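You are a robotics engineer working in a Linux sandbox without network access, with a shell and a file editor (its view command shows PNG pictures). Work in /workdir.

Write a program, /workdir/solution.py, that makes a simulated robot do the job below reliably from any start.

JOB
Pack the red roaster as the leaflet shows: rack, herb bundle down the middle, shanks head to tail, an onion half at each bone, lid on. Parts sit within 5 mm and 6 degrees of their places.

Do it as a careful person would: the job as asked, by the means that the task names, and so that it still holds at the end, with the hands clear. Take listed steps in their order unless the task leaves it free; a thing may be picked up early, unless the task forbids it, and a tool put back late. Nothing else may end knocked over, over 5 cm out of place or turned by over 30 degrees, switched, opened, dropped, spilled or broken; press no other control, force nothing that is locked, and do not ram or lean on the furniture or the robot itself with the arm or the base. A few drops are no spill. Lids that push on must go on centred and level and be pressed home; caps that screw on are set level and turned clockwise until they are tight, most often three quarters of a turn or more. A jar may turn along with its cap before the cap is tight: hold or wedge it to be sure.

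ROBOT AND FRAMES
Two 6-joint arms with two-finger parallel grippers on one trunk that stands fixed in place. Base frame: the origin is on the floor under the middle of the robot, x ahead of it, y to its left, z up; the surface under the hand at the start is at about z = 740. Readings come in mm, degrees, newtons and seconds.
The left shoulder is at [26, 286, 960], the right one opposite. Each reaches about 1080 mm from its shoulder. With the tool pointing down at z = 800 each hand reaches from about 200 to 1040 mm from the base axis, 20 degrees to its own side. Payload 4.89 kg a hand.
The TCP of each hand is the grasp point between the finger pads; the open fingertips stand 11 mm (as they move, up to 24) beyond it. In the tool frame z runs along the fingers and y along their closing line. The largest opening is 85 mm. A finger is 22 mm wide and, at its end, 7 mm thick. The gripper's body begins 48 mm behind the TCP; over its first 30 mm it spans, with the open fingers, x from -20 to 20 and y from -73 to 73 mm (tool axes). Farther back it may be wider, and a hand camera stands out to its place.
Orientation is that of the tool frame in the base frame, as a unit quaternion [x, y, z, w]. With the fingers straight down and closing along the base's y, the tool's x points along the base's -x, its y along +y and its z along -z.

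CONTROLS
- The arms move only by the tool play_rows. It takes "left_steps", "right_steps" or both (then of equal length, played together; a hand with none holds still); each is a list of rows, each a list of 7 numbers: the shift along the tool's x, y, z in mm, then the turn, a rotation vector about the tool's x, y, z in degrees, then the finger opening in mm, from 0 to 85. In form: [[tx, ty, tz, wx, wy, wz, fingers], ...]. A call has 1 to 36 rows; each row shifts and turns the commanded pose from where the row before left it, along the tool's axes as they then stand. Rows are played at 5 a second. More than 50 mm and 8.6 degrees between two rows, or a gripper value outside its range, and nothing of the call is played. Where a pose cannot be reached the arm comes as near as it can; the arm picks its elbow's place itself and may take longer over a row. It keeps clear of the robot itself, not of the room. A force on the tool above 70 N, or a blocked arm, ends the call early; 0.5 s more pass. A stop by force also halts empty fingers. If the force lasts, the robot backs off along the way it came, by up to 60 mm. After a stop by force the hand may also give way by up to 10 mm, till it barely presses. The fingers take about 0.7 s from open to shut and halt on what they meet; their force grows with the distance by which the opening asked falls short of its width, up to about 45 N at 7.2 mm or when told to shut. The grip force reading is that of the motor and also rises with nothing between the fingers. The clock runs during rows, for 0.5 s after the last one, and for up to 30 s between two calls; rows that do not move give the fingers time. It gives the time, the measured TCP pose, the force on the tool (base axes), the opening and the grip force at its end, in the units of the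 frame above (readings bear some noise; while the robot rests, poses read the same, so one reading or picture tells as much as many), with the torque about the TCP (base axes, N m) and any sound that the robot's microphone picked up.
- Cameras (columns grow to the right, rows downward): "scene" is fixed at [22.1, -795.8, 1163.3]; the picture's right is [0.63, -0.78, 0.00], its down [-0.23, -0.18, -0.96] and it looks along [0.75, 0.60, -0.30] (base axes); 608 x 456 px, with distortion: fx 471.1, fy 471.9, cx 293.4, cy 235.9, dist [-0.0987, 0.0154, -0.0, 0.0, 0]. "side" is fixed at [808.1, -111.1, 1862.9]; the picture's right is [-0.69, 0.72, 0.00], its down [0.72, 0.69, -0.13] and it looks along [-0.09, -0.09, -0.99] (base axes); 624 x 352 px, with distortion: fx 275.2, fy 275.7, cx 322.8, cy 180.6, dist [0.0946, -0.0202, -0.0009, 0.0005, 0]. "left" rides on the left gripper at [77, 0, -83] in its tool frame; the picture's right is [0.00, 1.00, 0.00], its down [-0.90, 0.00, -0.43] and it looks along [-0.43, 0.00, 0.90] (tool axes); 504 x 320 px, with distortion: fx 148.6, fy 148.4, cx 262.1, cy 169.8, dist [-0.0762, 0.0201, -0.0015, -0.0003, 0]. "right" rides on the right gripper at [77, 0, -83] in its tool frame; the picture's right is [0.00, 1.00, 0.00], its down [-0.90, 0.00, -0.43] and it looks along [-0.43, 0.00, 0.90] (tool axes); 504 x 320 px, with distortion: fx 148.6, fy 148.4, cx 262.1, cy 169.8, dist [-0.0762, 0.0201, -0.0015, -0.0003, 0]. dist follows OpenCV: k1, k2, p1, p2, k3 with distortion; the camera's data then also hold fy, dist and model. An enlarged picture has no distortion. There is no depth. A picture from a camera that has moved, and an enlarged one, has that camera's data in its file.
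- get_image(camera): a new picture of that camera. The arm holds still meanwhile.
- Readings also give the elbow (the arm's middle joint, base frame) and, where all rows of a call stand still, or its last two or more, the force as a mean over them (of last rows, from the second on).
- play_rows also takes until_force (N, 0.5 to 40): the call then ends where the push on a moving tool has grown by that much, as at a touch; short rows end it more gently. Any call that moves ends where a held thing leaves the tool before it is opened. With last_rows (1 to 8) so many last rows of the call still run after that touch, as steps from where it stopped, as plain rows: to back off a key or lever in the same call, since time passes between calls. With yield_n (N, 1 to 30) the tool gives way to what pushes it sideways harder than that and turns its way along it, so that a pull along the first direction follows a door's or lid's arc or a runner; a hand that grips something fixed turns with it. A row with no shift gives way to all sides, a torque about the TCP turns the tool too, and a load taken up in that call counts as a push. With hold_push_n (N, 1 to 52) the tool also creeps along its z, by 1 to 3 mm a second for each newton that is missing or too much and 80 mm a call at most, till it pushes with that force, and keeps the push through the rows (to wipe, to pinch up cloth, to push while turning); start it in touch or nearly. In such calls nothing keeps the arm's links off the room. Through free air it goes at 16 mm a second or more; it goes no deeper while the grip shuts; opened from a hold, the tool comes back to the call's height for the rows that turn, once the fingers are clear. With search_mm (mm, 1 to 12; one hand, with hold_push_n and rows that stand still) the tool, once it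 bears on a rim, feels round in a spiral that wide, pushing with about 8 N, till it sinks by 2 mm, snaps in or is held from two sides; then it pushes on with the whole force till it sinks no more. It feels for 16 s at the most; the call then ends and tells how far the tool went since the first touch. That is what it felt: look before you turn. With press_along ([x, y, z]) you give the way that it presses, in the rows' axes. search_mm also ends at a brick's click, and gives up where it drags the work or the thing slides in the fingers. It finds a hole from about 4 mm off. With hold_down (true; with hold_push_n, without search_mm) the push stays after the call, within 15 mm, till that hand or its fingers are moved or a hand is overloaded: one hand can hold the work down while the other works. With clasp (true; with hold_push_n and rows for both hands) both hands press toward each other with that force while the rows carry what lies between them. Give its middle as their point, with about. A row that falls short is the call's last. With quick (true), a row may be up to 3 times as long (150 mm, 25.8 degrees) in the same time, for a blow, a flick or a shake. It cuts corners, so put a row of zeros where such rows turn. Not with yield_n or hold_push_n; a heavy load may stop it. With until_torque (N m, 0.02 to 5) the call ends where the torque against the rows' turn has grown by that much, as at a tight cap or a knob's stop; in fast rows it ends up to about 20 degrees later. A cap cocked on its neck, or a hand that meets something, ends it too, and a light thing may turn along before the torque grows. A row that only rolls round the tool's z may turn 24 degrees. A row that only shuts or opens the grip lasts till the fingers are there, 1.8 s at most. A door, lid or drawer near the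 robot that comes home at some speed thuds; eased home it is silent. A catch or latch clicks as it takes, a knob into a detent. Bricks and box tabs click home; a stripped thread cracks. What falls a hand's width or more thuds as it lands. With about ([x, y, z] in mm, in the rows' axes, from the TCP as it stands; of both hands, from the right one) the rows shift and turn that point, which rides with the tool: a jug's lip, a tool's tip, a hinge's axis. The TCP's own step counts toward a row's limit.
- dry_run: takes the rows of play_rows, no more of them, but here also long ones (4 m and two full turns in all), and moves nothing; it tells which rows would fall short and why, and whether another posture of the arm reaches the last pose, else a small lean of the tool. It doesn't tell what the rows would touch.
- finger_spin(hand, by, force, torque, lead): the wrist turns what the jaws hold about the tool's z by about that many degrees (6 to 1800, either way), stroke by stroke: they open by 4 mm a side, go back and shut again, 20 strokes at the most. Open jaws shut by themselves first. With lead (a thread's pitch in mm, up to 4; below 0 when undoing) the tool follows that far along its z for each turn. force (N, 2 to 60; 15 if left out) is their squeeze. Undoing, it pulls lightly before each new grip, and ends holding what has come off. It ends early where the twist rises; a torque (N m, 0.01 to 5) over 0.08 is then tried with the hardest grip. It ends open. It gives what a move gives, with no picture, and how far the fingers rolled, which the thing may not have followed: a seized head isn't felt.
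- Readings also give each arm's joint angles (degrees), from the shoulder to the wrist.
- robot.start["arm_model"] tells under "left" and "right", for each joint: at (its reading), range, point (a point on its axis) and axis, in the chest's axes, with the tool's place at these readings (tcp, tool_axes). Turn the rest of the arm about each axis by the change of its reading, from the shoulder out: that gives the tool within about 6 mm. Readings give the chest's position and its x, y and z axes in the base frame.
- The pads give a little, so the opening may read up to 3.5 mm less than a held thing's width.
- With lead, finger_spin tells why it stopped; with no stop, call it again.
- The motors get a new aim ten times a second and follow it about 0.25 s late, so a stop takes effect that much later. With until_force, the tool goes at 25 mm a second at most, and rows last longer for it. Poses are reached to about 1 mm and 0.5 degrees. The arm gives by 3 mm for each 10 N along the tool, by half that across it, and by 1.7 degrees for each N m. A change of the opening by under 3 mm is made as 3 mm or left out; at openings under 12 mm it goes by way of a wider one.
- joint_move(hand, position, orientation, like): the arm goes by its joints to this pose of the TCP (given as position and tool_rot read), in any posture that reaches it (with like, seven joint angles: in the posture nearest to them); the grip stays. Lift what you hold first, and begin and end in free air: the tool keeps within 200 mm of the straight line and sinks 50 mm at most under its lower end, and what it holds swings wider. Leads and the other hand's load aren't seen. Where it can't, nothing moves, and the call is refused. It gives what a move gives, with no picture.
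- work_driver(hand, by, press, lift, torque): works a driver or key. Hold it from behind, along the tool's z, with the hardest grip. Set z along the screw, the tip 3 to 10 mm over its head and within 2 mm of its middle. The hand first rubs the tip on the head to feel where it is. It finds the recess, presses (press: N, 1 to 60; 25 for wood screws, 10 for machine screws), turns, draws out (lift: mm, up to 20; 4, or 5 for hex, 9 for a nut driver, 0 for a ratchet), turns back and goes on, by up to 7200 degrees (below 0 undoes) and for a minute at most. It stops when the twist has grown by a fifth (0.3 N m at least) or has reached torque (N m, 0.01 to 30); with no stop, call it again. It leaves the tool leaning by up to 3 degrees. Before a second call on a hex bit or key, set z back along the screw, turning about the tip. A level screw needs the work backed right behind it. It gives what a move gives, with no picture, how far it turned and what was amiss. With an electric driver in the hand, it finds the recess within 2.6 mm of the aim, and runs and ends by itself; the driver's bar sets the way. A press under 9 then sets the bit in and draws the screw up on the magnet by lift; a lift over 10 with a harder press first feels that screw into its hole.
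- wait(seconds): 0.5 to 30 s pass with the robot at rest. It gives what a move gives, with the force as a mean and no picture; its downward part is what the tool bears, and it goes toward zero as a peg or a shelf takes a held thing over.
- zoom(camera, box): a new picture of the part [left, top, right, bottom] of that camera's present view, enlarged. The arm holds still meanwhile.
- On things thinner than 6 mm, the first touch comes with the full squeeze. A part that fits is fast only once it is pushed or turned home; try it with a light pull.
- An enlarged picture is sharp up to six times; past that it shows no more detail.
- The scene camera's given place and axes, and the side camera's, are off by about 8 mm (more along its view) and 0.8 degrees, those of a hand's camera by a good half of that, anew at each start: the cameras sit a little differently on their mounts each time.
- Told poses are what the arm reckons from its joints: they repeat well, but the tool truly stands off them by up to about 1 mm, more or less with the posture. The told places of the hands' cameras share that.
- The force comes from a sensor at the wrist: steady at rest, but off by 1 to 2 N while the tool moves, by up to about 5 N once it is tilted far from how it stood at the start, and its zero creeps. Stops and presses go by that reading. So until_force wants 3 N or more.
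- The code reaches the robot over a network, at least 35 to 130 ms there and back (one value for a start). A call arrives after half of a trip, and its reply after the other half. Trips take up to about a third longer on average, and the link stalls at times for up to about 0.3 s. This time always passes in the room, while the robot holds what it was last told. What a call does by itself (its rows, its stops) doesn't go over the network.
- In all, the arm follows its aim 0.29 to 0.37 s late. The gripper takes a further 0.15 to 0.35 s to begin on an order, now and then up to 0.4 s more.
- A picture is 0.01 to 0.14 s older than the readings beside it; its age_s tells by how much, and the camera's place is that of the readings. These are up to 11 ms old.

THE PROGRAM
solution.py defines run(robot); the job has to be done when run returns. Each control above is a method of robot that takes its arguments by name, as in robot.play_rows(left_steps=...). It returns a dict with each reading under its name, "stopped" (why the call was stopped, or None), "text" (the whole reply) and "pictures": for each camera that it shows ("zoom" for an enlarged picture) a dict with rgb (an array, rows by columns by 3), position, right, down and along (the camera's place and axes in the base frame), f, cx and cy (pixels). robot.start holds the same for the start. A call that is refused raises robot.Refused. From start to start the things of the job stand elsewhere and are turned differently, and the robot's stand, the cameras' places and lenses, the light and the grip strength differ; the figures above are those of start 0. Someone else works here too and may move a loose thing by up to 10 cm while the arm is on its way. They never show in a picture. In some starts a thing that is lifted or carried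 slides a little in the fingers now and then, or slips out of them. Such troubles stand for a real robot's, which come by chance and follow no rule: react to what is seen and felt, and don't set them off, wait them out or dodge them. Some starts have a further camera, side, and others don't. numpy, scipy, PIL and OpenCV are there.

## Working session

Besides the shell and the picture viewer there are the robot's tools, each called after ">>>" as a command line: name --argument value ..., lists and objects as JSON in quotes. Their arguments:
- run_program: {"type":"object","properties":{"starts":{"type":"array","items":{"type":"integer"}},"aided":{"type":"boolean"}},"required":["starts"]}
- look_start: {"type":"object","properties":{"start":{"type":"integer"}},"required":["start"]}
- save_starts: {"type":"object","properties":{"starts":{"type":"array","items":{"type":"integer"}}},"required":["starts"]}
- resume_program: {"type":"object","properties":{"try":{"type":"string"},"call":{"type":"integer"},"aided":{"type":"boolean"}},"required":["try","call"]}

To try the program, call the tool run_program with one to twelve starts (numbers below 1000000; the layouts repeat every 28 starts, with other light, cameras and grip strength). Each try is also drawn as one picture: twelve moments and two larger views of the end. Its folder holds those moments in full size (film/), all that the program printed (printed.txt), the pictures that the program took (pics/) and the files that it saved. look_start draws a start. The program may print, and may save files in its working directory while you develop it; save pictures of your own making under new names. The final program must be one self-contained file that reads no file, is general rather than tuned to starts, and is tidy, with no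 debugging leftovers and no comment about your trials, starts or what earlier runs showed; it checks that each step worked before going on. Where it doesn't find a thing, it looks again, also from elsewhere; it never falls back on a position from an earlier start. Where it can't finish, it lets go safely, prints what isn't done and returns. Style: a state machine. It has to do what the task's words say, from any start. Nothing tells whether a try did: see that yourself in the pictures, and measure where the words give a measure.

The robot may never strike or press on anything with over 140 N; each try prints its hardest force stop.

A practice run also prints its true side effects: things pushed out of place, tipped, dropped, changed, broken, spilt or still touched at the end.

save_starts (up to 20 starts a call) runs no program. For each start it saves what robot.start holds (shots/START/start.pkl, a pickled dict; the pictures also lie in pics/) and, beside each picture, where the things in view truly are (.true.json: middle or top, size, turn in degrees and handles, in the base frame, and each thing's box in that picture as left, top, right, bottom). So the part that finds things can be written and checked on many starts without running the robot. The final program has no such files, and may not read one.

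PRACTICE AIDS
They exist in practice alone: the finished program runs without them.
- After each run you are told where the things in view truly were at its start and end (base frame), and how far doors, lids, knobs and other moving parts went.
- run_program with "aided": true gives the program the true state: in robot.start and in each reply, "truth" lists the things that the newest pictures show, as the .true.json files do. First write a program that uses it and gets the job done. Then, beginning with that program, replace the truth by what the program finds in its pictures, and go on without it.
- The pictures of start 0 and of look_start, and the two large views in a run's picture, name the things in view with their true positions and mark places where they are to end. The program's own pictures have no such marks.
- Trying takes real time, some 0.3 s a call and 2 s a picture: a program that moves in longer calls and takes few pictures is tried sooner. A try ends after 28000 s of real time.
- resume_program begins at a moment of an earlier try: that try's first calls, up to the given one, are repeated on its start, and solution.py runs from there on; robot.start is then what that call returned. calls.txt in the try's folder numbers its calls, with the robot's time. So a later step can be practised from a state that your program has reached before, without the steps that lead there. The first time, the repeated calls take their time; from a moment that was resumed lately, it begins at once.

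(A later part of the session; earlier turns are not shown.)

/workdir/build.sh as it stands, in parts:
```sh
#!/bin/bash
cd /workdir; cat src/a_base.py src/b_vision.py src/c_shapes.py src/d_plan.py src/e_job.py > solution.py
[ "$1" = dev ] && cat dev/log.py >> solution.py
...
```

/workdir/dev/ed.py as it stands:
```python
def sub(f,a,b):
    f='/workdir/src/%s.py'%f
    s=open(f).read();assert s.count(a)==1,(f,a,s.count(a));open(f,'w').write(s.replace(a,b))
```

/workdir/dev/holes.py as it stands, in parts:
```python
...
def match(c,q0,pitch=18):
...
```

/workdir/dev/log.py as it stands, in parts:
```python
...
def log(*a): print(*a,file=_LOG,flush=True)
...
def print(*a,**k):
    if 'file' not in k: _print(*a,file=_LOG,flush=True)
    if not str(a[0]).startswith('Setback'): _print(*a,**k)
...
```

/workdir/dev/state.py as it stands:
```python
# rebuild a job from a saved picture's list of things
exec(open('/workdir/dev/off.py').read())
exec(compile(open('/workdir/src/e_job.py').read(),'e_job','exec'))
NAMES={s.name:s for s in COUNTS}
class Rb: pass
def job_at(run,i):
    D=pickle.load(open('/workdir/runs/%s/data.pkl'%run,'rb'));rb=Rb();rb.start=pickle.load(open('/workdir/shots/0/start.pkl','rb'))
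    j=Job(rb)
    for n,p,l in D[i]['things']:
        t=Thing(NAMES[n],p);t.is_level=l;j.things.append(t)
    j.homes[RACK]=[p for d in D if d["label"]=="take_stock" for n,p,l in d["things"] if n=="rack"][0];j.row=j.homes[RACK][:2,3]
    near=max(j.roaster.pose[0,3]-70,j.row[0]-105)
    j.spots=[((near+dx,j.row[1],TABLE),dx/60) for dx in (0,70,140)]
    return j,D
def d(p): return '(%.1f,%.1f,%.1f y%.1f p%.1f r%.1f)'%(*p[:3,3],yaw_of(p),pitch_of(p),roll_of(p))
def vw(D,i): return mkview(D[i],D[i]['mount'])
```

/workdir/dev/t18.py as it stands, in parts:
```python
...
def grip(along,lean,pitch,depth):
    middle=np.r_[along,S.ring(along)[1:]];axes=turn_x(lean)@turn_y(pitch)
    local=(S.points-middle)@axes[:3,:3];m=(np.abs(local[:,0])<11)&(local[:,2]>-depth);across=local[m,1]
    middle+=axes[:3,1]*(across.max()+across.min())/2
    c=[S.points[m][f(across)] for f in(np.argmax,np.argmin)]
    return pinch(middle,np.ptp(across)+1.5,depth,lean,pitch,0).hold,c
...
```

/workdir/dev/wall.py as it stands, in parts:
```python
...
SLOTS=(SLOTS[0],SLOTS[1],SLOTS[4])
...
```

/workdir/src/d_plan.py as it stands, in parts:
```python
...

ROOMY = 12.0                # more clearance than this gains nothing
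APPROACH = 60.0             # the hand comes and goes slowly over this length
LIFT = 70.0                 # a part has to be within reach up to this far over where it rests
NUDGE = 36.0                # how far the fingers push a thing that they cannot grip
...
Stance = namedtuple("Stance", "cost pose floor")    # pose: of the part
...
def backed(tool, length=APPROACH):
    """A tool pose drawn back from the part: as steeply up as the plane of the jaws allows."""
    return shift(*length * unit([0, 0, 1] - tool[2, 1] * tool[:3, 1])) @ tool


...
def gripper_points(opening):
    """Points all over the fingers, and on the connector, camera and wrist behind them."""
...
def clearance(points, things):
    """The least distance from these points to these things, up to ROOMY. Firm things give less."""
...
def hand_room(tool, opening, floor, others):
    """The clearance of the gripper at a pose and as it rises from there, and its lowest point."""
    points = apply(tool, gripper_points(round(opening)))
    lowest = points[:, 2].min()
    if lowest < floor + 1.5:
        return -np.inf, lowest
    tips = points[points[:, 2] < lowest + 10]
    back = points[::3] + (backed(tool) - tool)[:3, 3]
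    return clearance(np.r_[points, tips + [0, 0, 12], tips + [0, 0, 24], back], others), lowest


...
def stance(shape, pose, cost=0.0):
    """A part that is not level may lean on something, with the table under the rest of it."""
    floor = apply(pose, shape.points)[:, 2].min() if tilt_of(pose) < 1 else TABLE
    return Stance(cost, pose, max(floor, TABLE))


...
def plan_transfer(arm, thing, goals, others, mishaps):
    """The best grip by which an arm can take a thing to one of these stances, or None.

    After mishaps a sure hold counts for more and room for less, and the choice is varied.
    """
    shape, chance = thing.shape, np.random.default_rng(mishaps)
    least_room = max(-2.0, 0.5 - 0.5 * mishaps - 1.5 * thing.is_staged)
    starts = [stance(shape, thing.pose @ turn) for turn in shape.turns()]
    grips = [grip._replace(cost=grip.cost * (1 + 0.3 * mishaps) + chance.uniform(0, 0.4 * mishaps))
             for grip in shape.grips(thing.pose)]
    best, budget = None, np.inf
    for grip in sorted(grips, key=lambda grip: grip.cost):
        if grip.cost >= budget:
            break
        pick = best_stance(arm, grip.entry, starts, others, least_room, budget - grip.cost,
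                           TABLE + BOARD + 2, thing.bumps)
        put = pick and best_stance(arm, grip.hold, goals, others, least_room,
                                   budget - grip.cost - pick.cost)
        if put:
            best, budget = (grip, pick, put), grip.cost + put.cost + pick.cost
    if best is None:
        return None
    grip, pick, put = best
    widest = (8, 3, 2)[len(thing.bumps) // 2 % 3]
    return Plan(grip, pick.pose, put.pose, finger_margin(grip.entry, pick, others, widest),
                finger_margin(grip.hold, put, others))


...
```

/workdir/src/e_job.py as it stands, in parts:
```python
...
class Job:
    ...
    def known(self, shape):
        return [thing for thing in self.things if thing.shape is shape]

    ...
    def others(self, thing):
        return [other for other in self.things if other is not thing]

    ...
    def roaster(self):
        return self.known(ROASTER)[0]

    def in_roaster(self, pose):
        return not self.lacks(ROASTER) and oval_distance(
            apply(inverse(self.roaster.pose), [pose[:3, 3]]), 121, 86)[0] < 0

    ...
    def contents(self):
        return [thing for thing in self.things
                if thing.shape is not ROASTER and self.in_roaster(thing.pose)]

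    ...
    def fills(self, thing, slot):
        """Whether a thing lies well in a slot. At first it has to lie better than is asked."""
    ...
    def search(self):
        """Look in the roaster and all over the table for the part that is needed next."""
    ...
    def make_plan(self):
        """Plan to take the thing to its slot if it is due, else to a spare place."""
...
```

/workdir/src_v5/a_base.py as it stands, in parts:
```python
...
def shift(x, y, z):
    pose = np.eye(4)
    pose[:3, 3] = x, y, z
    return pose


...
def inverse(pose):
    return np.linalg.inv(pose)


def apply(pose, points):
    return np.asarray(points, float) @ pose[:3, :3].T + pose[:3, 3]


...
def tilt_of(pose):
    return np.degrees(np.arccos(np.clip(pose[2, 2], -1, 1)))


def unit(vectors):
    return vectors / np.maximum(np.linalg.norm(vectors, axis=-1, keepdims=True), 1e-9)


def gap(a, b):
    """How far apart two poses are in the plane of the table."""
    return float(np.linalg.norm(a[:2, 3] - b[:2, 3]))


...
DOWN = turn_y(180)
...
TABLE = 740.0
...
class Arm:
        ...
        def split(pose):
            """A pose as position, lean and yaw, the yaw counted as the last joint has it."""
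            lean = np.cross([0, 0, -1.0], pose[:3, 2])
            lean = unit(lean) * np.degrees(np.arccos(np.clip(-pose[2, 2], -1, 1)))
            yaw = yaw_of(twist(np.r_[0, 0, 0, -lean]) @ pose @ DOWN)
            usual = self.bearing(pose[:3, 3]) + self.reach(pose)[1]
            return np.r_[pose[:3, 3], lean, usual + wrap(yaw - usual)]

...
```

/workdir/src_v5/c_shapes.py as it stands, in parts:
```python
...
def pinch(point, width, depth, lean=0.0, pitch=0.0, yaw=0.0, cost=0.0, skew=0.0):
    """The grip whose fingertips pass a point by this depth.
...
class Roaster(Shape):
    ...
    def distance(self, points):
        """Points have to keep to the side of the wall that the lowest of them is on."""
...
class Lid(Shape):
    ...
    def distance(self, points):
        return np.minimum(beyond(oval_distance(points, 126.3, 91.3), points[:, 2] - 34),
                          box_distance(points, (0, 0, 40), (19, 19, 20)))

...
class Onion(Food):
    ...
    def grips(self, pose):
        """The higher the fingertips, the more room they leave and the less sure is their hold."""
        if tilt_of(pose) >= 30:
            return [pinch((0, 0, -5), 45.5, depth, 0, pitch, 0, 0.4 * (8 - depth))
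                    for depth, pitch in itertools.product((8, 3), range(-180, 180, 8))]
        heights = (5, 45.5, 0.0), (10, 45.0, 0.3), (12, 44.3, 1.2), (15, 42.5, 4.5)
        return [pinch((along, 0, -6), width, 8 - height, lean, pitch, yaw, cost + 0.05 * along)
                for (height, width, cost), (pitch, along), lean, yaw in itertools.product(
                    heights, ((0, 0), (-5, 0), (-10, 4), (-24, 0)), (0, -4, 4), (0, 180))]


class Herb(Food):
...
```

View /workdir/pics/m.png

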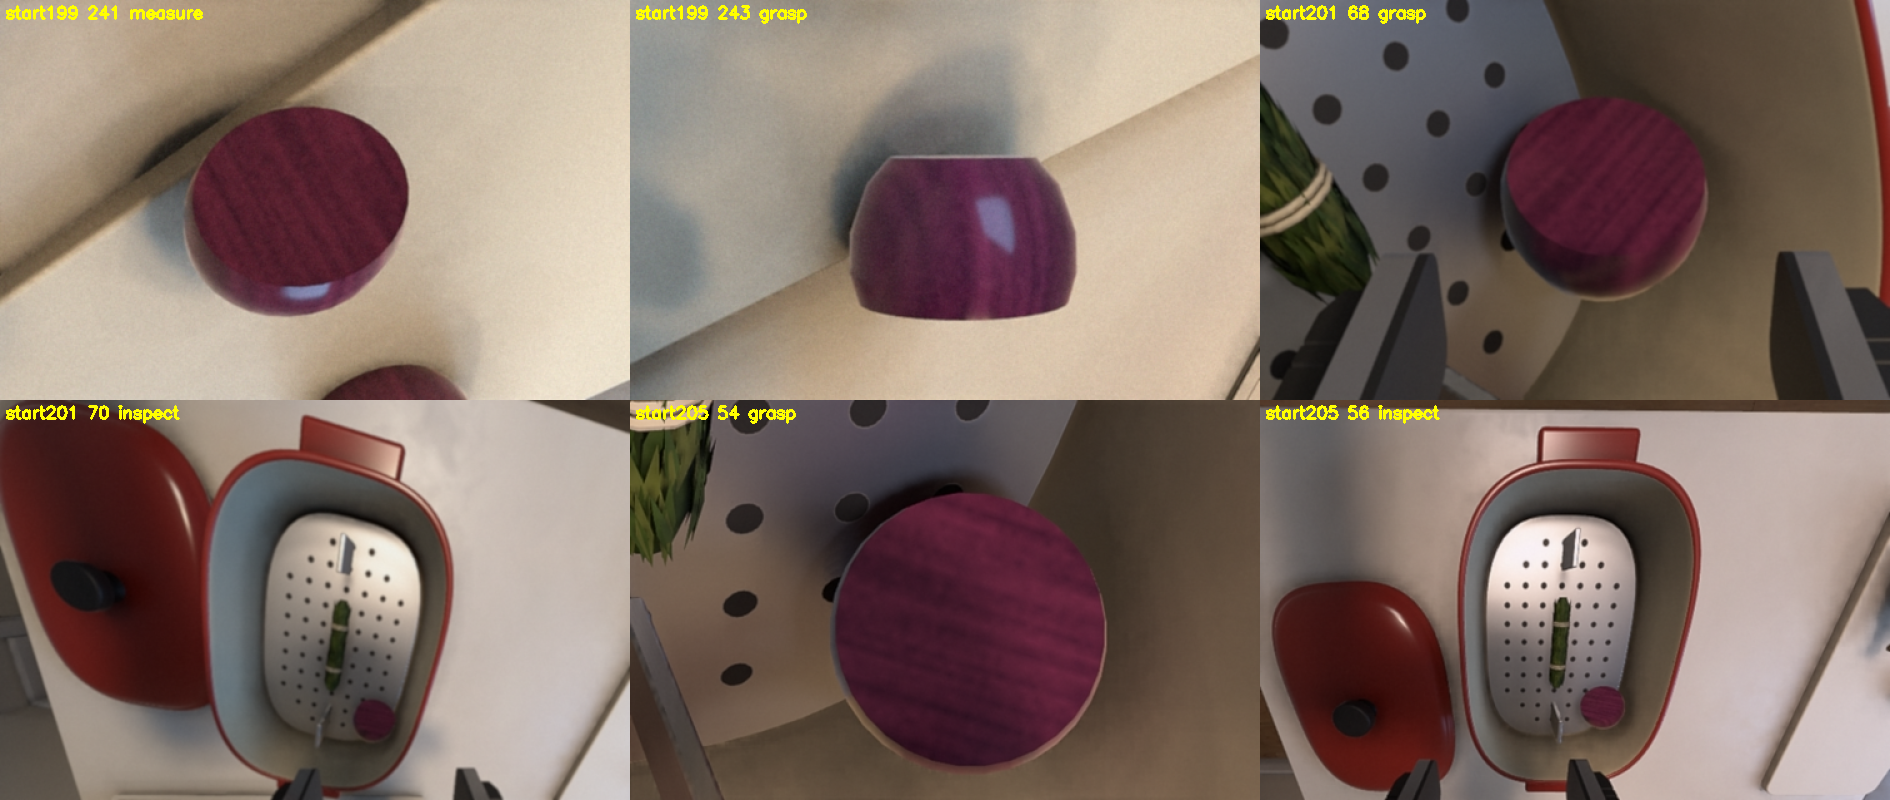

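```bash
cd /workdir && cat > dev/t45.py <<'EOF'
exec(open('/workdir/dev/state.py').read())
import re
for run in ('035_start199','037_start201','037_start205','037_start208','037_start218','036_start201','036_start218'):
    L=open('/workdir/runs/%s/log.txt'%run).read().split('\n')
    for n,l in enumerate(L):
        if 'did not get to' in l and 'fit1' in L[n-2]:
            pic=int(re.search(r'pic (\d+)',L[n-2]).group(1));j,D=job_at(run,pic);v=vw(D,pic)
            stop=np.array(eval(re.search(r'-> (\[.*?\])',L[n-1]).group(1)));row=int(re.search(r'in row (\d+)',L[n-1]).group(1))
            back=unit([0,0,1]-v.tool[2,1]*v.tool[:3,1]);tool=shift(*-back*2.5*(row-1))@v.tool
            R=inverse(j.roaster.pose);P=gripper_points(round(v.opening));W=apply(tool,P)
            out=[]
            for t in j.things:
                if t.shape.name in l: continue
                dd=t.shape.distance(apply(inverse(t.pose),W));k=dd.argmin()
                if dd[k]<9: out.append('%s %.1f at tool %s R %s'%(t.shape.name,dd[k],P[k].round(),apply(R,W[k]).round()))
            print(run,pic,l[-11:],'row',row,'tilt %.0f'%tilt_of(tool@DOWN),'y_up %.2f x_up %.2f'%(tool[2,1],tool[2,0]),'low %.1f'%(W[:,2].min()-TABLE),'give',(stop-tool[:3,3]).round(1),out)
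EOF
python3 dev/t45.py | cut -c1-290
```

```text
035_start199 197  onion half row 3 tilt 41 y_up -0.59 x_up -0.30 low 56.3 give [-1.1  1.3  3.1] ['roaster -2.7 at tool [-14.  56. -26.] R [ 9. 91. 85.]']
035_start199 243  onion half row 25 tilt 44 y_up 0.58 x_up -0.39 low 4.5 give [-4.1 -0.7  5.1] []
035_start199 248  onion half row 24 tilt 44 y_up -0.57 x_up 0.39 low 7.3 give [-0.5  1.4  2.3] []
035_start199 253  onion half row 25 tilt 44 y_up -0.58 x_up 0.38 low 6.7 give [-1.7  2.1  2.9] []
037_start201 68  onion half row 2 tilt 47 y_up 0.71 x_up 0.17 low 52.8 give [-0.4 -1.3  1.9] ['roaster 0.1 at tool [-14. -64. -63.] R [ 23. -85.  88.]']
037_start201 79  onion half row 3 tilt 48 y_up 0.69 x_up 0.26 low 48.3 give [-0.4 -1.5  2.2] ['roaster -0.4 at tool [-14. -65. -72.] R [ 15. -87.  88.]']
037_start201 82  onion half row 3 tilt 49 y_up 0.68 x_up 0.33 low 48.6 give [-0.5 -1.8  2.6] ['roaster 0.3 at tool [-14. -65. -72.] R [ 14. -85.  87.]']
037_start201 85  onion half row 21 tilt 57 y_up 0.83 x_up 0.15 low 8.5 give [-3.  -1.6  3.4] ['roaster 4.0 at tool [ -54.  -20. -111.] R [ 17. -81.  86.]']
037_start201 90  onion half row 18 tilt 58 y_up 0.78 x_up 0.33 low 12.5 give [-1.6 -2.1  2. ] ['roaster 2.3 at tool [ -15.  -37. -135.] R [-32. -86.  90.]']
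037_start201 93  onion half row 23 tilt 53 y_up 0.73 x_up 0.34 low 6.9 give [-2.2 -3.2  3.7] ['roaster 2.2 at tool [11. 32. 21.] R [38. 80. 62.]']
037_start201 96  onion half row 23 tilt 52 y_up 0.67 x_up 0.42 low 7.6 give [-1.8 -2.2  4.2] ['roaster 2.9 at tool [11. 32. 21.] R [40. 79. 60.]']
037_start201 101  onion half row 6 tilt 54 y_up 0.63 x_up 0.51 low 39.0 give [-0.7 -1.9  2.4] ['rack -0.8 at tool [  7. -53. -26.] R [-68.  -1.  65.]']
037_start205 54  onion half row 5 tilt 44 y_up 0.44 x_up -0.54 low 59.6 give [ 0.5 -2.   5.2] ['rack -1.7 at tool [  6. -32.  21.] R [72.  1. 63.]']
037_start205 57  onion half row 7 tilt 49 y_up 0.58 x_up -0.48 low 44.6 give [ 0.7 -2.9  3.9] ['rack -2.0 at tool [  0. -30.  21.] R [73.  1. 52.]', 'roaster 0.6 at tool [ 14. -67. -78.] R [ 23. -85.  88.]']
037_start205 60  onion half row 7 tilt 44 y_up 0.62 x_up -0.33 low 44.1 give [-0.5 -2.6  3.3] ['rack -1.5 at tool [-11. -29.  21.] R [78.  2. 54.]', 'roaster 4.8 at tool [ 14. -66. -77.] R [ 23. -83.  92.]']
037_start205 69  onion half row 5 tilt 46 y_up 0.65 x_up -0.31 low 44.2 give [-0.1 -2.3  3. ] ['rack -1.9 at tool [  0. -24.  21.] R [67.  1. 52.]', 'roaster 0.4 at tool [  7. -65. -72.] R [ 27. -86.  88.]']
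037_start205 72  onion half row 4 tilt 46 y_up 0.65 x_up -0.29 low 45.1 give [-0.2 -1.6  1.9] ['rack -1.6 at tool [  0. -24.  21.] R [68.  1. 53.]', 'roaster 0.0 at tool [ 14. -65. -72.] R [ 24. -85.  88.]']
037_start205 75  onion half row 8 tilt 44 y_up 0.54 x_up -0.44 low 44.0 give [-0.2 -4.7  4.5] ['rack -1.7 at tool [ -6. -32.  21.] R [78.  1. 51.]']
037_start205 80  onion half row 4 tilt 48 y_up 0.67 x_up 0.34 low 45.8 give [-1.3 -3.2  4.6] ['roaster -0.8 at tool [-14. -66. -77.] R [  8. -89.  87.]']
037_start205 83  onion half row 3 tilt 48 y_up 0.67 x_up 0.33 low 48.0 give [-1.3 -1.1  2.1] ['roaster -0.7 at tool [-14. -65. -72.] R [  8. -87.  87.]']
037_start208 113  onion half row 2 tilt 62 y_up -0.87 x_up 0.12 low 28.9 give [ 1.8 -0.9  0.8] ['roaster 2.6 at tool [-54.  20. -92.] R [-26.  93.  91.]']
037_start208 131  onion half row 3 tilt 56 y_up 0.61 x_up 0.56 low 54.3 give [-1.2 -1.6  2.9] ['rack 1.3 at tool [  8. -38.  15.] R [65. -0. 65.]', 'roaster -1.1 at tool [-14. -66. -77.] R [25. 87. 87.]']
037_start218 65  onion half row 24 tilt 42 y_up -0.49 x_up 0.45 low 7.8 give [-0.5  0.2  3. ] ['roaster 7.4 at tool [ 11. -38.  19.] R [ 87. -62.  56.]']
036_start201 41 herb bundle row 23 tilt 10 y_up 0.00 x_up -0.18 low 8.0 give [ 1.1 -0.2  3.8] []
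036_start201 79 o the shank row 25 tilt 6 y_up 0.11 x_up 0.00 low 34.2 give [-0.1 -0.   3.2] ['herb bundle 2.7 at tool [ 11. -29.  21.] R [-34.  13.  35.]', 'roaster 0.6 at tool [-14.  52. -25.] R [-11.  89.  89.]']
036_start201 82 o the shank row 25 tilt 6 y_up 0.11 x_up 0.00 low 34.4 give [-0.3 -0.3  3.7] ['herb bundle 2.8 at tool [ 11. -32.  21.] R [-34.  11.  34.]', 'roaster -0.5 at tool [-14.  47. -23.] R [-11.  86.  87.]']
036_start201 107 herb bundle row 9 tilt 0 y_up -0.00 x_up 0.00 low 57.9 give [ 0.4 -0.2  4. ] []
036_start218 81 o the shank row 17 tilt 31 y_up 0.52 x_up 0.00 low 35.2 give [-2.1 -1.9  2.8] []
036_start218 88 o the shank row 20 tilt 21 y_up 0.32 x_up -0.15 low 31.5 give [-0.3 -1.8  6.9] ['roaster 2.1 at tool [ 14. -61. -49.] R [  4. -83.  88.]']
036_start218 95 o the shank row 17 tilt 12 y_up 0.20 x_up 0.07 low 36.0 give [ 0.2 -0.8  4.9] []
036_start218 102 o the shank row 20 tilt 13 y_up 0.22 x_up 0.01 low 35.4 give [ 0.2 -3.6  4.1] []
```

```bash
cd /workdir && cat > dev/t46.py <<'EOF'
# offline plans at every MAKE_PLAN of the given runs
exec(open('/workdir/dev/state.py').read())
import re
for run in sys.argv[2:]:
    L=open('/workdir/runs/%s/log.txt'%run).read().split('\n')
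    for n,l in enumerate(L):
        m=re.match(r'MAKE_PLAN t=\d+ call \d+ pic (\d+) (.*) (left|right)',l)
        if not m or 'plan hold' not in L[n+1] or not re.search(sys.argv[1],m.group(2)): continue
        pic=int(m.group(1));j,D=job_at(run,pic)
        if D[pic]['label']!='grasp': continue
        v=vw(D,pic);th=min(j.known(NAMES[m.group(2)]),key=lambda t:gap(t.pose,v.tool))
        j.filled={s.name:t for s in SLOTS for t in j.contents() if j.fills(t,s)}
        empty=[s for s in SLOTS if s.name not in j.filled];j.slots=[s for s in empty if s.shape is empty[0].shape]
        j.thing=th;j.arms=[getattr(j,m.group(3))];j.arm=j.arms[0];t0=time.time();j.make_plan();p=j.plan
        old=re.search(r'hold (\(.*?\)) .*goal \((.*?),(.*?),.*margins (.*)',L[n+1])
        if p:
            h=p.grip.hold.tool;oth=j.others(th)
            print(run[4:],pic,th.shape.name[:5],m.group(3)[0],'%.1fs'%(time.time()-t0),'IN' if j.in_roaster(p.goal) else 'out',d(h@DOWN),'tilt %.0f/%.0f'%(tilt_of(p.start@h@DOWN),tilt_of(p.goal@h@DOWN)),p.pick_margin,p.put_margin,'room %.1f/%.1f'%tuple(hand_room(q@h,p.grip.hold.width+4,0,oth)[0] for q in(p.start,p.goal)),'| was',old.group(1),old.group(4))
        else: print(run[4:],pic,th.shape.name,'NONE %.1fs'%(time.time()-t0),'| was',old.group(1),old.group(4))
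EOF
cat > /tmp/e.py <<'EOF'
exec(open('/workdir/dev/ed.py').read())
sub('d_plan','''    """The clearance of the gripper at a pose and as it rises from there, and its lowest point."""
    points = apply(tool, gripper_points(round(opening)))
    lowest = points[:, 2].min()
    if lowest < floor + 1.5:
        return -np.inf, lowest
    tips = points[points[:, 2] < lowest + 10]
    back = points[::3] + (backed(tool) - tool)[:3, 3]
    return clearance(np.r_[points, tips + [0, 0, 12], tips + [0, 0, 24], back], others), lowest
''','''    """The clearance of the gripper at a pose and on its ways from there, and its lowest point."""
    points = apply(tool, gripper_points(round(opening)))
    lowest = points[:, 2].min()
    room = clearance(points, others) if lowest > floor + 1.5 else -np.inf
    if room < TIGHTEST:
        return room, lowest
    tips = points[points[:, 2] < lowest + 10]
    swept = [points[::3] + way for way in np.linspace(0, (backed(tool) - tool)[:3, 3], 6)]
    swept += [tips + [0, 0, 12], tips + [0, 0, 24]]
    return min(room, clearance(np.concatenate(swept), others)), lowest
''')
sub('d_plan','''    """A part that is not level may lean on something, with the table under the rest of it."""
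    floor = apply(pose, shape.points)[:, 2].min() if tilt_of(pose) < 1 else TABLE
    return Stance(cost, pose, max(floor, TABLE))
''','''    """A part with the floor that it rests on. The height of a leaning part is less sure."""
    floor = apply(pose, shape.points)[:, 2].min() - 2.0 * (tilt_of(pose) > 1)
    return Stance(cost, pose, max(floor, TABLE))
''')
sub('d_plan','''ROOMY = 12.0                # more clearance than this gains nothing
''','''ROOMY = 12.0                # more clearance than this gains nothing
TIGHTEST = -2.0             # and with less than this no grip is tried
''')
sub('d_plan','max(-2.0, 0.5 - 0.5 * mishaps','max(TIGHTEST, 0.5 - 0.5 * mishaps')
EOF
python3 /tmp/e.py; (python3 dev/t46.py onion 037_start201 037_start205 037_start208 > /tmp/a.txt &  python3 dev/t46.py 'shank|onion|rack|herb' $(ls runs | grep ^034_ | head -5) > /tmp/b.txt; wait); cut -c1-200 /tmp/a.txt /tmp/b.txt
```

```text
start201 57 onion l 2.5s out (-2.1,1.7,17.8 y0.3 p-5.0 r-4.0) tilt 12/6 8 8 room 12.0/12.0 | was (-2.1,1.7,17.8 y0.3 p-5.0 r-4.0) 8 8 room 12.0/12.0
start201 61 onion r 3.7s out (-0.0,0.0,17.9 y0.0 p-0.0 r0.0) tilt 0/0 8 8 room 12.0/12.0 | was (-2.1,1.7,17.8 y0.3 p-5.0 r-4.0) 8 2 room 12.0/0.9
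start201 68 onion half NONE 1.5s | was (-17.9,0.0,-10.8 y180.0 p-72.0 r180.0) 2 8 room 1.2/12.0
start201 79 onion half NONE 1.4s | was (-18.6,0.0,-8.3 y180.0 p-80.0 r180.0) 2 8 room 0.3/12.0
start201 82 onion half NONE 1.4s | was (-18.6,0.0,-8.3 y180.0 p-80.0 r180.0) 2 8 room 0.2/12.0
start201 85 onion half NONE 1.4s | was (-15.6,0.0,-15.5 y180.0 p-56.0 r180.0) 2 8 room 4.3/12.0
start201 90 onion half NONE 1.5s | was (-13.6,0.0,-7.4 y180.0 p-80.0 r180.0) 2 8 room 1.2/12.0
start201 93 onion half NONE 1.5s | was (-13.6,0.0,-7.4 y180.0 p-80.0 r180.0) 2 8 room -0.2/12.0
start201 96 onion half NONE 1.4s | was (-18.8,0.0,-5.7 y180.0 p-88.0 r180.0) 2 8 room 1.9/12.0
start201 101 onion half NONE 1.5s | was (-13.8,0.0,-3.6 y0.0 p-84.0 r0.0) 8 8 room 0.9/5.0
start205 47 onion r 3.0s out (-0.0,0.0,12.9 y0.0 p-0.0 r0.0) tilt 0/0 8 8 room 12.0/12.0 | was (-2.1,1.7,17.8 y0.3 p-5.0 r-4.0) 8 2 room 12.0/0.8
start205 54 onion half NONE 1.6s | was (-10.0,0.0,-21.0 y180.0 p-32.0 r180.0) 2 8 room 0.5/12.0
start205 57 onion half NONE 1.6s | was (-10.0,0.0,-21.0 y180.0 p-32.0 r180.0) 3 8 room 0.5/10.8
start205 60 onion half NONE 1.6s | was (-10.0,0.0,-21.0 y180.0 p-32.0 r180.0) 2 8 room 0.2/12.0
start205 69 onion half NONE 1.6s | was (-8.9,0.0,-15.6 y180.0 p-40.0 r180.0) 2 8 room 0.0/12.0
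start205 72 onion half NONE 1.5s | was (-8.9,0.0,-15.6 y180.0 p-40.0 r180.0) 2 8 room -0.1/12.0
start205 75 onion half NONE 1.5s | was (-8.9,0.0,-15.6 y180.0 p-40.0 r180.0) 2 8 room 0.3/12.0
start205 80 onion half NONE 1.5s | was (-18.6,0.0,-8.3 y180.0 p-80.0 r180.0) 2 8 room -0.2/12.0
start205 83 onion half NONE 1.4s | was (-18.6,0.0,-8.3 y180.0 p-80.0 r180.0) 2 8 room -0.2/12.0
start208 76 onion r 3.4s out (0.0,-0.0,12.9 y180.0 p-0.0 r0.0) tilt 0/0 8 8 room 12.0/12.0 | was (-2.1,1.7,17.8 y-179.7 p5.0 r4.0) 8 2 room 12.0/1.0
start208 87 onion r 1.6s out (-13.8,0.0,-3.6 y0.0 p-84.0 r0.0) tilt 35/49 8 8 room 12.0/6.6 | was (-13.8,0.0,-3.6 y0.0 p-84.0 r0.0) 8 8 room 12.0/6.7
start208 100 onion r 3.9s out (-0.0,0.0,17.9 y0.0 p-0.0 r0.0) tilt 0/0 8 8 room 12.0/12.0 | was (-2.1,1.7,17.8 y-179.7 p5.0 r4.0) 8 2 room 12.0/1.0
start208 113 onion half NONE 1.5s | was (-7.7,0.0,-22.2 y180.0 p-24.0 r180.0) 3 8 room 3.2/12.0
start208 122 onion half NONE 1.4s | was (16.9,0.0,-13.3 y180.0 p64.0 r180.0) 2 8 room -1.8/12.0
start208 131 onion half NONE 1.8s | was (-15.6,0.0,-15.5 y180.0 p-56.0 r180.0) 2 8 room 1.5/12.0
start208 134 onion r 1.6s out (7.3,0.0,-16.7 y180.0 p32.0 r180.0) tilt 20/26 8 8 room 8.1/12.0 | was (-8.9,0.0,-15.6 y180.0 p-40.0 r180.0) 3 8 room 8.0/12.0
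start208 147 onion r 2.0s out (-13.4,0.0,-1.6 y0.0 p-76.0 r0.0) tilt 45/41 8 8 room 12.0/12.0 | was (-13.8,0.0,-3.6 y0.0 p-84.0 r0.0) 8 8 room 12.0/12.0
start208 151 onion r 3.9s out (0.0,-0.0,17.9 y180.0 p-0.0 r0.0) tilt 0/0 8 8 room 12.0/12.0 | was (-2.1,1.7,17.8 y-179.7 p5.0 r4.0) 8 2 room 12.0/1.0
start170 21 rack r 0.0s IN (-79.0,-0.0,56.0 y90.0 p-0.0 r0.0) tilt 0/0 8 8 room 12.0/3.2 | was (-79.0,-0.0,56.0 y90.0 p-0.0 r0.0) 8 8 room 12.0/3.2
start170 35 herb  l 0.1s out (-0.0,0.0,19.3 y0.0 p-0.0 r0.0) tilt 0/0 8 8 room 12.0/12.0 | was (-0.0,0.0,19.3 y0.0 p-0.0 r0.0) 8 8 room 12.0/12.0
start170 39 herb  r 0.5s IN (-0.0,0.0,19.3 y0.0 p-0.0 r0.0) tilt 0/0 8 8 room 12.0/12.0 | was (-0.0,0.0,19.3 y0.0 p-0.0 r0.0) 8 8 room 12.0/12.0
start170 46 shank r 2.9s IN (7.0,-3.0,15.7 y-0.0 p-0.0 r12.5) tilt 13/13 8 2 room 12.0/1.3 | was (4.0,-2.1,15.4 y-0.0 p-0.0 r12.5) 8 2 room 12.0/1.2
start170 53 shank r 6.5s out (-16.6,12.4,0.6 y-168.5 p3.4 r73.6) tilt 3/27 8 8 room 12.0/12.0 | was (-16.6,13.1,0.5 y-168.5 p3.4 r73.6) 8 8 room 12.0/12.0
start170 57 shank r 7.0s out (-24.0,7.7,11.2 y180.0 p-0.0 r25.9) tilt 31/26 8 8 room 12.0/11.4 | was (-24.0,8.4,11.2 y180.0 p-0.0 r25.9) 8 8 room 12.0/12.0
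start170 61 shank r 2.7s IN (7.0,-3.0,15.7 y180.0 p-0.0 r-12.5) tilt 13/12 8 2 room 12.0/1.1 | was (7.0,-2.3,15.7 y180.0 p-0.0 r-12.5) 8 2 room 12.0/1.3
start170 68 onion r 11.4s IN (-2.1,1.7,17.8 y0.3 p-5.0 r-4.0) tilt 6/6 8 2 room 12.0/1.0 | was (-2.1,1.7,17.8 y0.3 p-5.0 r-4.0) 8 2 room 12.0/1.0
start170 75 onion r 5.8s IN (-2.1,1.7,17.8 y-179.7 p5.0 r4.0) tilt 6/6 8 2 room 12.0/0.9 | was (-2.1,1.7,17.8 y-179.7 p5.0 r4.0) 8 2 room 12.0/0.9
start172 23 rack r 0.0s IN (-79.0,-0.0,56.0 y90.0 p-0.0 r0.0) tilt 0/0 8 8 room 12.0/3.2 | was (-79.0,-0.0,56.0 y90.0 p-0.0 r0.0) 8 8 room 12.0/3.2
start172 29 herb  l 0.4s out (-33.7,0.0,20.2 y0.0 p-30.0 r0.0) tilt 30/30 8 8 room 12.0/12.0 | was (-33.7,0.0,20.2 y0.0 p-30.0 r0.0) 8 8 room 12.0/12.0
start172 33 herb  r 0.4s IN (-0.0,0.0,19.3 y0.0 p-0.0 r0.0) tilt 0/0 8 8 room 12.0/12.0 | was (-0.0,0.0,19.3 y0.0 p-0.0 r0.0) 8 8 room 12.0/12.0
start172 40 shank r 2.2s IN (4.0,-2.8,15.5 y-0.0 p-0.0 r12.5) tilt 13/13 8 2 room 12.0/1.2 | was (4.0,-2.1,15.4 y-0.0 p-0.0 r12.5) 8 2 room 12.0/1.5
start172 47 shank r 1.4s IN (7.0,-3.0,15.7 y180.0 p-0.0 r-12.5) tilt 13/12 8 2 room 12.0/0.8 | was (7.0,-2.3,15.7 y180.0 p-0.0 r-12.5) 8 2 room 12.0/1.1
start172 54 onion l 1.5s out (-1.6,0.0,12.8 y0.0 p-5.0 r0.0) tilt 5/5 8 8 room 12.0/12.0 | was (-1.6,0.0,12.8 y0.0 p-5.0 r0.0) 8 8 room 12.0/12.0
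start172 61 onion l 1.5s out (-1.6,0.0,12.8 y0.0 p-5.0 r0.0) tilt 5/5 8 8 room 12.0/12.0 | was (-0.0,1.3,12.8 y0.0 p-0.0 r-4.0) 8 8 room 12.0/12.0
start172 65 onion r 10.2s IN (-2.1,1.7,17.8 y-179.7 p5.0 r4.0) tilt 6/6 8 2 room 12.0/1.0 | was (-2.1,1.7,17.8 y-179.7 p5.0 r4.0) 8 2 room 12.0/1.0
start172 72 onion l 2.0s out (-0.0,0.0,12.9 y0.0 p-0.0 r0.0) tilt 0/0 8 8 room 12.0/12.0 | was (-0.0,0.0,12.9 y0.0 p-0.0 r0.0) 8 8 room 12.0/12.0
start172 76 onion r 6.5s IN (-2.1,1.7,17.8 y0.3 p-5.0 r-4.0) tilt 6/6 8 2 room 12.0/0.5 | was (-2.1,1.7,17.8 y0.3 p-5.0 r-4.0) 8 2 room 12.0/0.5
start174 19 rack r 0.0s IN (-79.0,-0.0,56.0 y90.0 p-0.0 r0.0) tilt 0/0 8 8 room 12.0/3.2 | was (-79.0,-0.0,56.0 y90.0 p-0.0 r0.0) 8 8 room 12.0/3.2
start174 25 herb  l 0.2s out (-0.0,-2.4,19.2 y-0.0 p-0.0 r7.0) tilt 7/7 8 8 room 12.0/12.0 | was (-0.0,-2.4,19.2 y-0.0 p-0.0 r7.0) 8 8 room 12.0/12.0
start174 29 herb  r 0.5s IN (-0.0,0.0,19.3 y0.0 p-0.0 r0.0) tilt 0/0 8 8 room 12.0/12.0 | was (-0.0,0.0,19.3 y0.0 p-0.0 r0.0) 8 8 room 12.0/12.0
start174 38 shank r 0.9s out (-26.6,0.6,8.6 y-179.9 p12.0 r0.5) tilt 1/12 8 8 room 12.0/12.0 | was (-26.6,1.2,8.6 y-179.9 p12.0 r0.5) 8 8 room 12.0/12.0
start174 42 shank r 3.0s IN (7.0,-3.0,15.7 y-0.0 p-0.0 r12.5) tilt 13/12 8 2 room 12.0/1.3 | was (7.0,-2.3,15.7 y-0.0 p-0.0 r12.5) 8 2 room 12.0/1.6
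start174 49 shank r 1.9s IN (16.0,-3.6,15.8 y180.0 p-0.0 r-12.5) tilt 13/13 8 2 room 12.0/1.8 | was (16.0,-2.9,15.7 y180.0 p-0.0 r-12.5) 8 2 room 12.0/2.2
start174 56 onion r 8.2s IN (-2.1,1.7,17.8 y-179.7 p5.0 r4.0) tilt 6/6 8 2 room 12.0/1.0 | was (-2.1,1.7,17.8 y-179.7 p5.0 r4.0) 8 2 room 12.0/1.0
start174 63 onion l 2.7s out (-0.0,0.0,12.9 y0.0 p-0.0 r0.0) tilt 0/0 8 8 room 12.0/12.0 | was (-0.0,0.0,12.9 y0.0 p-0.0 r0.0) 8 8 room 12.0/12.0
start174 67 onion r 8.7s IN (-0.5,1.8,19.6 y0.7 p-10.0 r-4.1) tilt 11/11 8 2 room 12.0/1.2 | was (-0.5,1.8,19.6 y0.7 p-10.0 r-4.1) 8 2 room 12.0/1.2
start175 19 rack r 0.0s IN (-79.0,-0.0,56.0 y90.0 p-0.0 r0.0) tilt 0/0 8 8 room 12.0/3.2 | was (-79.0,-0.0,56.0 y90.0 p-0.0 r0.0) 8 8 room 12.0/3.2
start175 30 rack r 0.0s IN (-79.0,-0.0,56.0 y90.0 p-0.0 r0.0) tilt 0/0 8 8 room 12.0/3.2 | was (-79.0,-0.0,56.0 y90.0 p-0.0 r0.0) 8 8 room 12.0/3.2
start175 36 herb  l 0.3s out (-0.0,5.3,21.2 y0.0 p-0.0 r-14.0) tilt 14/14 4 4 room 12.0/12.0 | was (-0.0,5.3,21.2 y0.0 p-0.0 r-14.0) 4 4 room 12.0/12.0
start175 40 herb  r 0.4s IN (-0.0,0.0,19.3 y0.0 p-0.0 r0.0) tilt 0/0 8 8 room 12.0/12.0 | was (-0.0,0.0,19.3 y0.0 p-0.0 r0.0) 8 8 room 12.0/12.0
start175 47 shank r 1.4s IN (5.4,-2.7,15.6 y178.9 p4.9 r-12.5) tilt 13/13 8 2 room 12.0/1.2 | was (5.4,-2.1,15.6 y-1.1 p-4.9 r12.5) 8 2 room 12.0/0.8
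start175 54 shank l 0.9s out (-14.0,0.4,9.9 y0.0 p-0.0 r-0.0) tilt 0/0 8 8 room 12.0/12.0 | was (-14.0,1.1,9.9 y0.0 p-0.0 r-0.0) 8 8 room 12.0/12.0
start175 61 shank l 0.9s out (-14.0,0.4,9.9 y0.0 p-0.0 r-0.0) tilt 0/0 8 8 room 12.0/12.0 | was (-24.0,1.1,8.9 y0.0 p-0.0 r-0.0) 8 8 room 12.0/12.0
start175 68 shank l 0.9s out (-14.0,0.4,9.9 y180.0 p-0.0 r-0.0) tilt 0/0 8 8 room 11.6/12.0 | was (-14.0,1.1,9.9 y180.0 p-0.0 r-0.0) 8 8 room 11.3/12.0
start175 75 shank r 5.0s out (-24.0,14.3,5.0 y180.0 p-0.0 r58.2) tilt 29/29 8 8 room 12.0/12.0 | was (-24.0,15.0,5.0 y180.0 p-0.0 r58.2) 8 8 room 12.0/11.8
start175 79 shank r 2.0s IN (7.0,-3.0,15.7 y180.0 p-0.0 r-12.5) tilt 13/13 8 2 room 12.0/1.5 | was (4.0,-2.1,15.4 y180.0 p-0.0 r-12.5) 8 2 room 12.0/1.4
start175 86 shank r 2.0s IN (7.0,-3.0,15.7 y180.0 p-0.0 r-12.5) tilt 13/13 8 2 room 12.0/1.6 | was (4.0,-2.1,15.4 y180.0 p-0.0 r-12.5) 8 2 room 12.0/1.5
start175 93 onion l 2.1s out (-0.0,0.0,12.9 y0.0 p-0.0 r0.0) tilt 0/0 8 8 room 12.0/12.0 | was (-0.0,0.0,12.9 y0.0 p-0.0 r0.0) 8 8 room 12.0/12.0
start175 97 onion r 9.6s IN (-2.1,1.7,17.8 y0.3 p-5.0 r-4.0) tilt 6/6 8 2 room 12.0/0.8 | was (-2.1,1.7,17.8 y-179.7 p5.0 r4.0) 8 2 room 12.0/1.0
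start175 104 onion l 2.2s out (0.0,-0.0,12.9 y180.0 p-0.0 r0.0) tilt 0/0 8 8 room 12.0/12.0 | was (0.0,-0.0,12.9 y180.0 p-0.0 r0.0) 8 8 room 12.0/12.0
start175 108 onion r 6.3s IN (-2.1,1.7,17.8 y0.3 p-5.0 r-4.0) tilt 6/6 8 2 room 12.0/0.8 | was (-2.1,1.7,17.8 y0.3 p-5.0 r-4.0) 8 2 room 12.0/0.5
start176 19 rack r 0.0s IN (-79.0,-0.0,56.0 y90.0 p-0.0 r0.0) tilt 0/0 8 8 room 12.0/3.2 | was (-79.0,-0.0,56.0 y90.0 p-0.0 r0.0) 8 8 room 12.0/3.2
start176 30 rack r 0.0s IN (-79.0,-0.0,56.0 y90.0 p-0.0 r0.0) tilt 0/0 8 8 room 12.0/3.2 | was (-79.0,0.0,56.0 y-90.0 p-0.0 r0.0) 8 8 room 12.0/3.2
start176 36 herb  l 0.2s out (-3.4,0.0,19.0 y0.0 p-10.0 r0.0) tilt 10/10 8 8 room 12.0/12.0 | was (-3.4,0.0,19.0 y0.0 p-10.0 r0.0) 8 8 room 12.0/12.0
start176 40 herb  r 0.5s IN (-0.0,0.0,19.3 y0.0 p-0.0 r0.0) tilt 0/0 8 8 room 12.0/12.0 | was (-0.0,0.0,19.3 y0.0 p-0.0 r0.0) 8 8 room 12.0/12.0
start176 47 shank r 2.8s IN (4.0,-2.8,15.5 y-0.0 p-0.0 r12.5) tilt 13/12 8 2 room 12.0/1.0 | was (4.0,-2.1,15.4 y-0.0 p-0.0 r12.5) 8 2 room 12.0/1.3
start176 54 shank r 6.8s out (-24.0,-11.3,1.0 y-180.0 p-0.0 r-71.6) tilt 8/19 8 8 room 12.0/12.0 | was (-24.0,-11.1,0.1 y-180.0 p-0.0 r-77.9) 8 8 room 12.0/12.0
start176 58 shank r 4.9s out (-27.4,-14.3,3.2 y169.0 p4.9 r-66.3) tilt 24/33 8 8 room 12.0/12.0 | was (-27.4,-13.5,3.2 y169.0 p4.9 r-66.3) 8 8 room 12.0/12.0
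start176 64 shank r 2.4s IN (7.0,-3.0,15.7 y180.0 p-0.0 r-12.5) tilt 13/13 8 2 room 12.0/1.0 | was (7.0,-2.3,15.7 y180.0 p-0.0 r-12.5) 8 2 room 12.0/1.2
start176 71 onion r 10.0s IN (-2.1,1.7,17.8 y0.3 p-5.0 r-4.0) tilt 6/6 8 2 room 12.0/1.0 | was (-2.1,1.7,17.8 y0.3 p-5.0 r-4.0) 8 2 room 12.0/1.0
start176 78 onion r 3.0s IN (-0.5,1.8,19.6 y0.7 p-10.0 r-4.1) tilt 11/11 8 2 room 12.0/1.8 | was (-0.5,1.8,19.6 y0.7 p-10.0 r-4.1) 8 2 room 12.0/1.8
```

```bash
cd /workdir && cat > /tmp/e.py <<'EOF'
exec(open('/workdir/dev/ed.py').read())
sub('c_shapes','''        """The higher the fingertips, the more room they leave and the less sure is their hold."""
        if tilt_of(pose) >= 30:
            return [pinch((0, 0, -5), 45.5, depth, 0, pitch, 0, 0.4 * (8 - depth))
                    for depth, pitch in itertools.product((8, 3), range(-180, 180, 8))]
''','''        """The higher the fingertips, the more room they leave and the less sure is their hold.

        Toppled, it is taken across its skin from any side, or by its two faces.
        """
        if tilt_of(pose) >= 30:
            return ([pinch((0, 0, -5), 45.5, depth, 0, pitch, 0, 0.4 * (8 - depth))
                     for depth, pitch in itertools.product((8, 3), range(-180, 180, 8))]
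                    + [pinch((0, 0, 0), 28.5, depth, 90, 0, yaw, 2 - 0.4 * depth)
                       for depth, yaw in itertools.product((2, -2, -5), (0, 180))])
''')
EOF
python3 /tmp/e.py; python3 dev/t46.py onion 037_start201 037_start205 037_start208 | cut -c1-200
```

```text
start201 57 onion l 2.5s out (-2.1,1.7,17.8 y0.3 p-5.0 r-4.0) tilt 12/6 8 8 room 12.0/12.0 | was (-2.1,1.7,17.8 y0.3 p-5.0 r-4.0) 8 8 room 12.0/12.0
start201 61 onion r 3.6s out (-0.0,0.0,17.9 y0.0 p-0.0 r0.0) tilt 0/0 8 8 room 12.0/12.0 | was (-2.1,1.7,17.8 y0.3 p-5.0 r-4.0) 8 2 room 12.0/0.9
start201 68 onion half NONE 1.4s | was (-17.9,0.0,-10.8 y180.0 p-72.0 r180.0) 2 8 room 1.2/12.0
start201 79 onion half NONE 1.4s | was (-18.6,0.0,-8.3 y180.0 p-80.0 r180.0) 2 8 room 0.3/12.0
start201 82 onion half NONE 1.4s | was (-18.6,0.0,-8.3 y180.0 p-80.0 r180.0) 2 8 room 0.2/12.0
start201 85 onion half NONE 1.5s | was (-15.6,0.0,-15.5 y180.0 p-56.0 r180.0) 2 8 room 4.3/12.0
start201 90 onion half NONE 1.5s | was (-13.6,0.0,-7.4 y180.0 p-80.0 r180.0) 2 8 room 1.2/12.0
start201 93 onion half NONE 1.4s | was (-13.6,0.0,-7.4 y180.0 p-80.0 r180.0) 2 8 room -0.2/12.0
start201 96 onion half NONE 1.4s | was (-18.8,0.0,-5.7 y180.0 p-88.0 r180.0) 2 8 room 1.9/12.0
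start201 101 onion half NONE 1.6s | was (-13.8,0.0,-3.6 y0.0 p-84.0 r0.0) 8 8 room 0.9/5.0
start205 47 onion r 2.7s out (-0.0,0.0,12.9 y0.0 p-0.0 r0.0) tilt 0/0 8 8 room 12.0/12.0 | was (-2.1,1.7,17.8 y0.3 p-5.0 r-4.0) 8 2 room 12.0/0.8
start205 54 onion half NONE 1.5s | was (-10.0,0.0,-21.0 y180.0 p-32.0 r180.0) 2 8 room 0.5/12.0
start205 57 onion half NONE 1.5s | was (-10.0,0.0,-21.0 y180.0 p-32.0 r180.0) 3 8 room 0.5/10.8
start205 60 onion half NONE 1.5s | was (-10.0,0.0,-21.0 y180.0 p-32.0 r180.0) 2 8 room 0.2/12.0
start205 69 onion half NONE 1.5s | was (-8.9,0.0,-15.6 y180.0 p-40.0 r180.0) 2 8 room 0.0/12.0
start205 72 onion half NONE 1.5s | was (-8.9,0.0,-15.6 y180.0 p-40.0 r180.0) 2 8 room -0.1/12.0
start205 75 onion half NONE 1.5s | was (-8.9,0.0,-15.6 y180.0 p-40.0 r180.0) 2 8 room 0.3/12.0
start205 80 onion half NONE 1.5s | was (-18.6,0.0,-8.3 y180.0 p-80.0 r180.0) 2 8 room -0.2/12.0
start205 83 onion half NONE 1.5s | was (-18.6,0.0,-8.3 y180.0 p-80.0 r180.0) 2 8 room -0.2/12.0
start208 76 onion r 3.1s out (0.0,-0.0,12.9 y180.0 p-0.0 r0.0) tilt 0/0 8 8 room 12.0/12.0 | was (-2.1,1.7,17.8 y-179.7 p5.0 r4.0) 8 2 room 12.0/1.0
start208 87 onion r 1.7s out (-13.8,0.0,-3.6 y0.0 p-84.0 r0.0) tilt 35/49 8 8 room 12.0/6.6 | was (-13.8,0.0,-3.6 y0.0 p-84.0 r0.0) 8 8 room 12.0/6.7
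start208 100 onion r 3.8s out (-0.0,0.0,17.9 y0.0 p-0.0 r0.0) tilt 0/0 8 8 room 12.0/12.0 | was (-2.1,1.7,17.8 y-179.7 p5.0 r4.0) 8 2 room 12.0/1.0
start208 113 onion half NONE 1.6s | was (-7.7,0.0,-22.2 y180.0 p-24.0 r180.0) 3 8 room 3.2/12.0
start208 122 onion half NONE 1.8s | was (16.9,0.0,-13.3 y180.0 p64.0 r180.0) 2 8 room -1.8/12.0
start208 131 onion half NONE 1.8s | was (-15.6,0.0,-15.5 y180.0 p-56.0 r180.0) 2 8 room 1.5/12.0
start208 134 onion r 1.6s out (7.3,0.0,-16.7 y180.0 p32.0 r180.0) tilt 20/26 8 8 room 8.1/12.0 | was (-8.9,0.0,-15.6 y180.0 p-40.0 r180.0) 3 8 room 8.0/12.0
start208 147 onion r 2.3s out (-13.4,0.0,-1.6 y0.0 p-76.0 r0.0) tilt 45/41 8 8 room 12.0/12.0 | was (-13.8,0.0,-3.6 y0.0 p-84.0 r0.0) 8 8 room 12.0/12.0
start208 151 onion r 4.1s out (0.0,-0.0,17.9 y180.0 p-0.0 r0.0) tilt 0/0 8 8 room 12.0/12.0 | was (-2.1,1.7,17.8 y-179.7 p5.0 r4.0) 8 2 room 12.0/1.0
```

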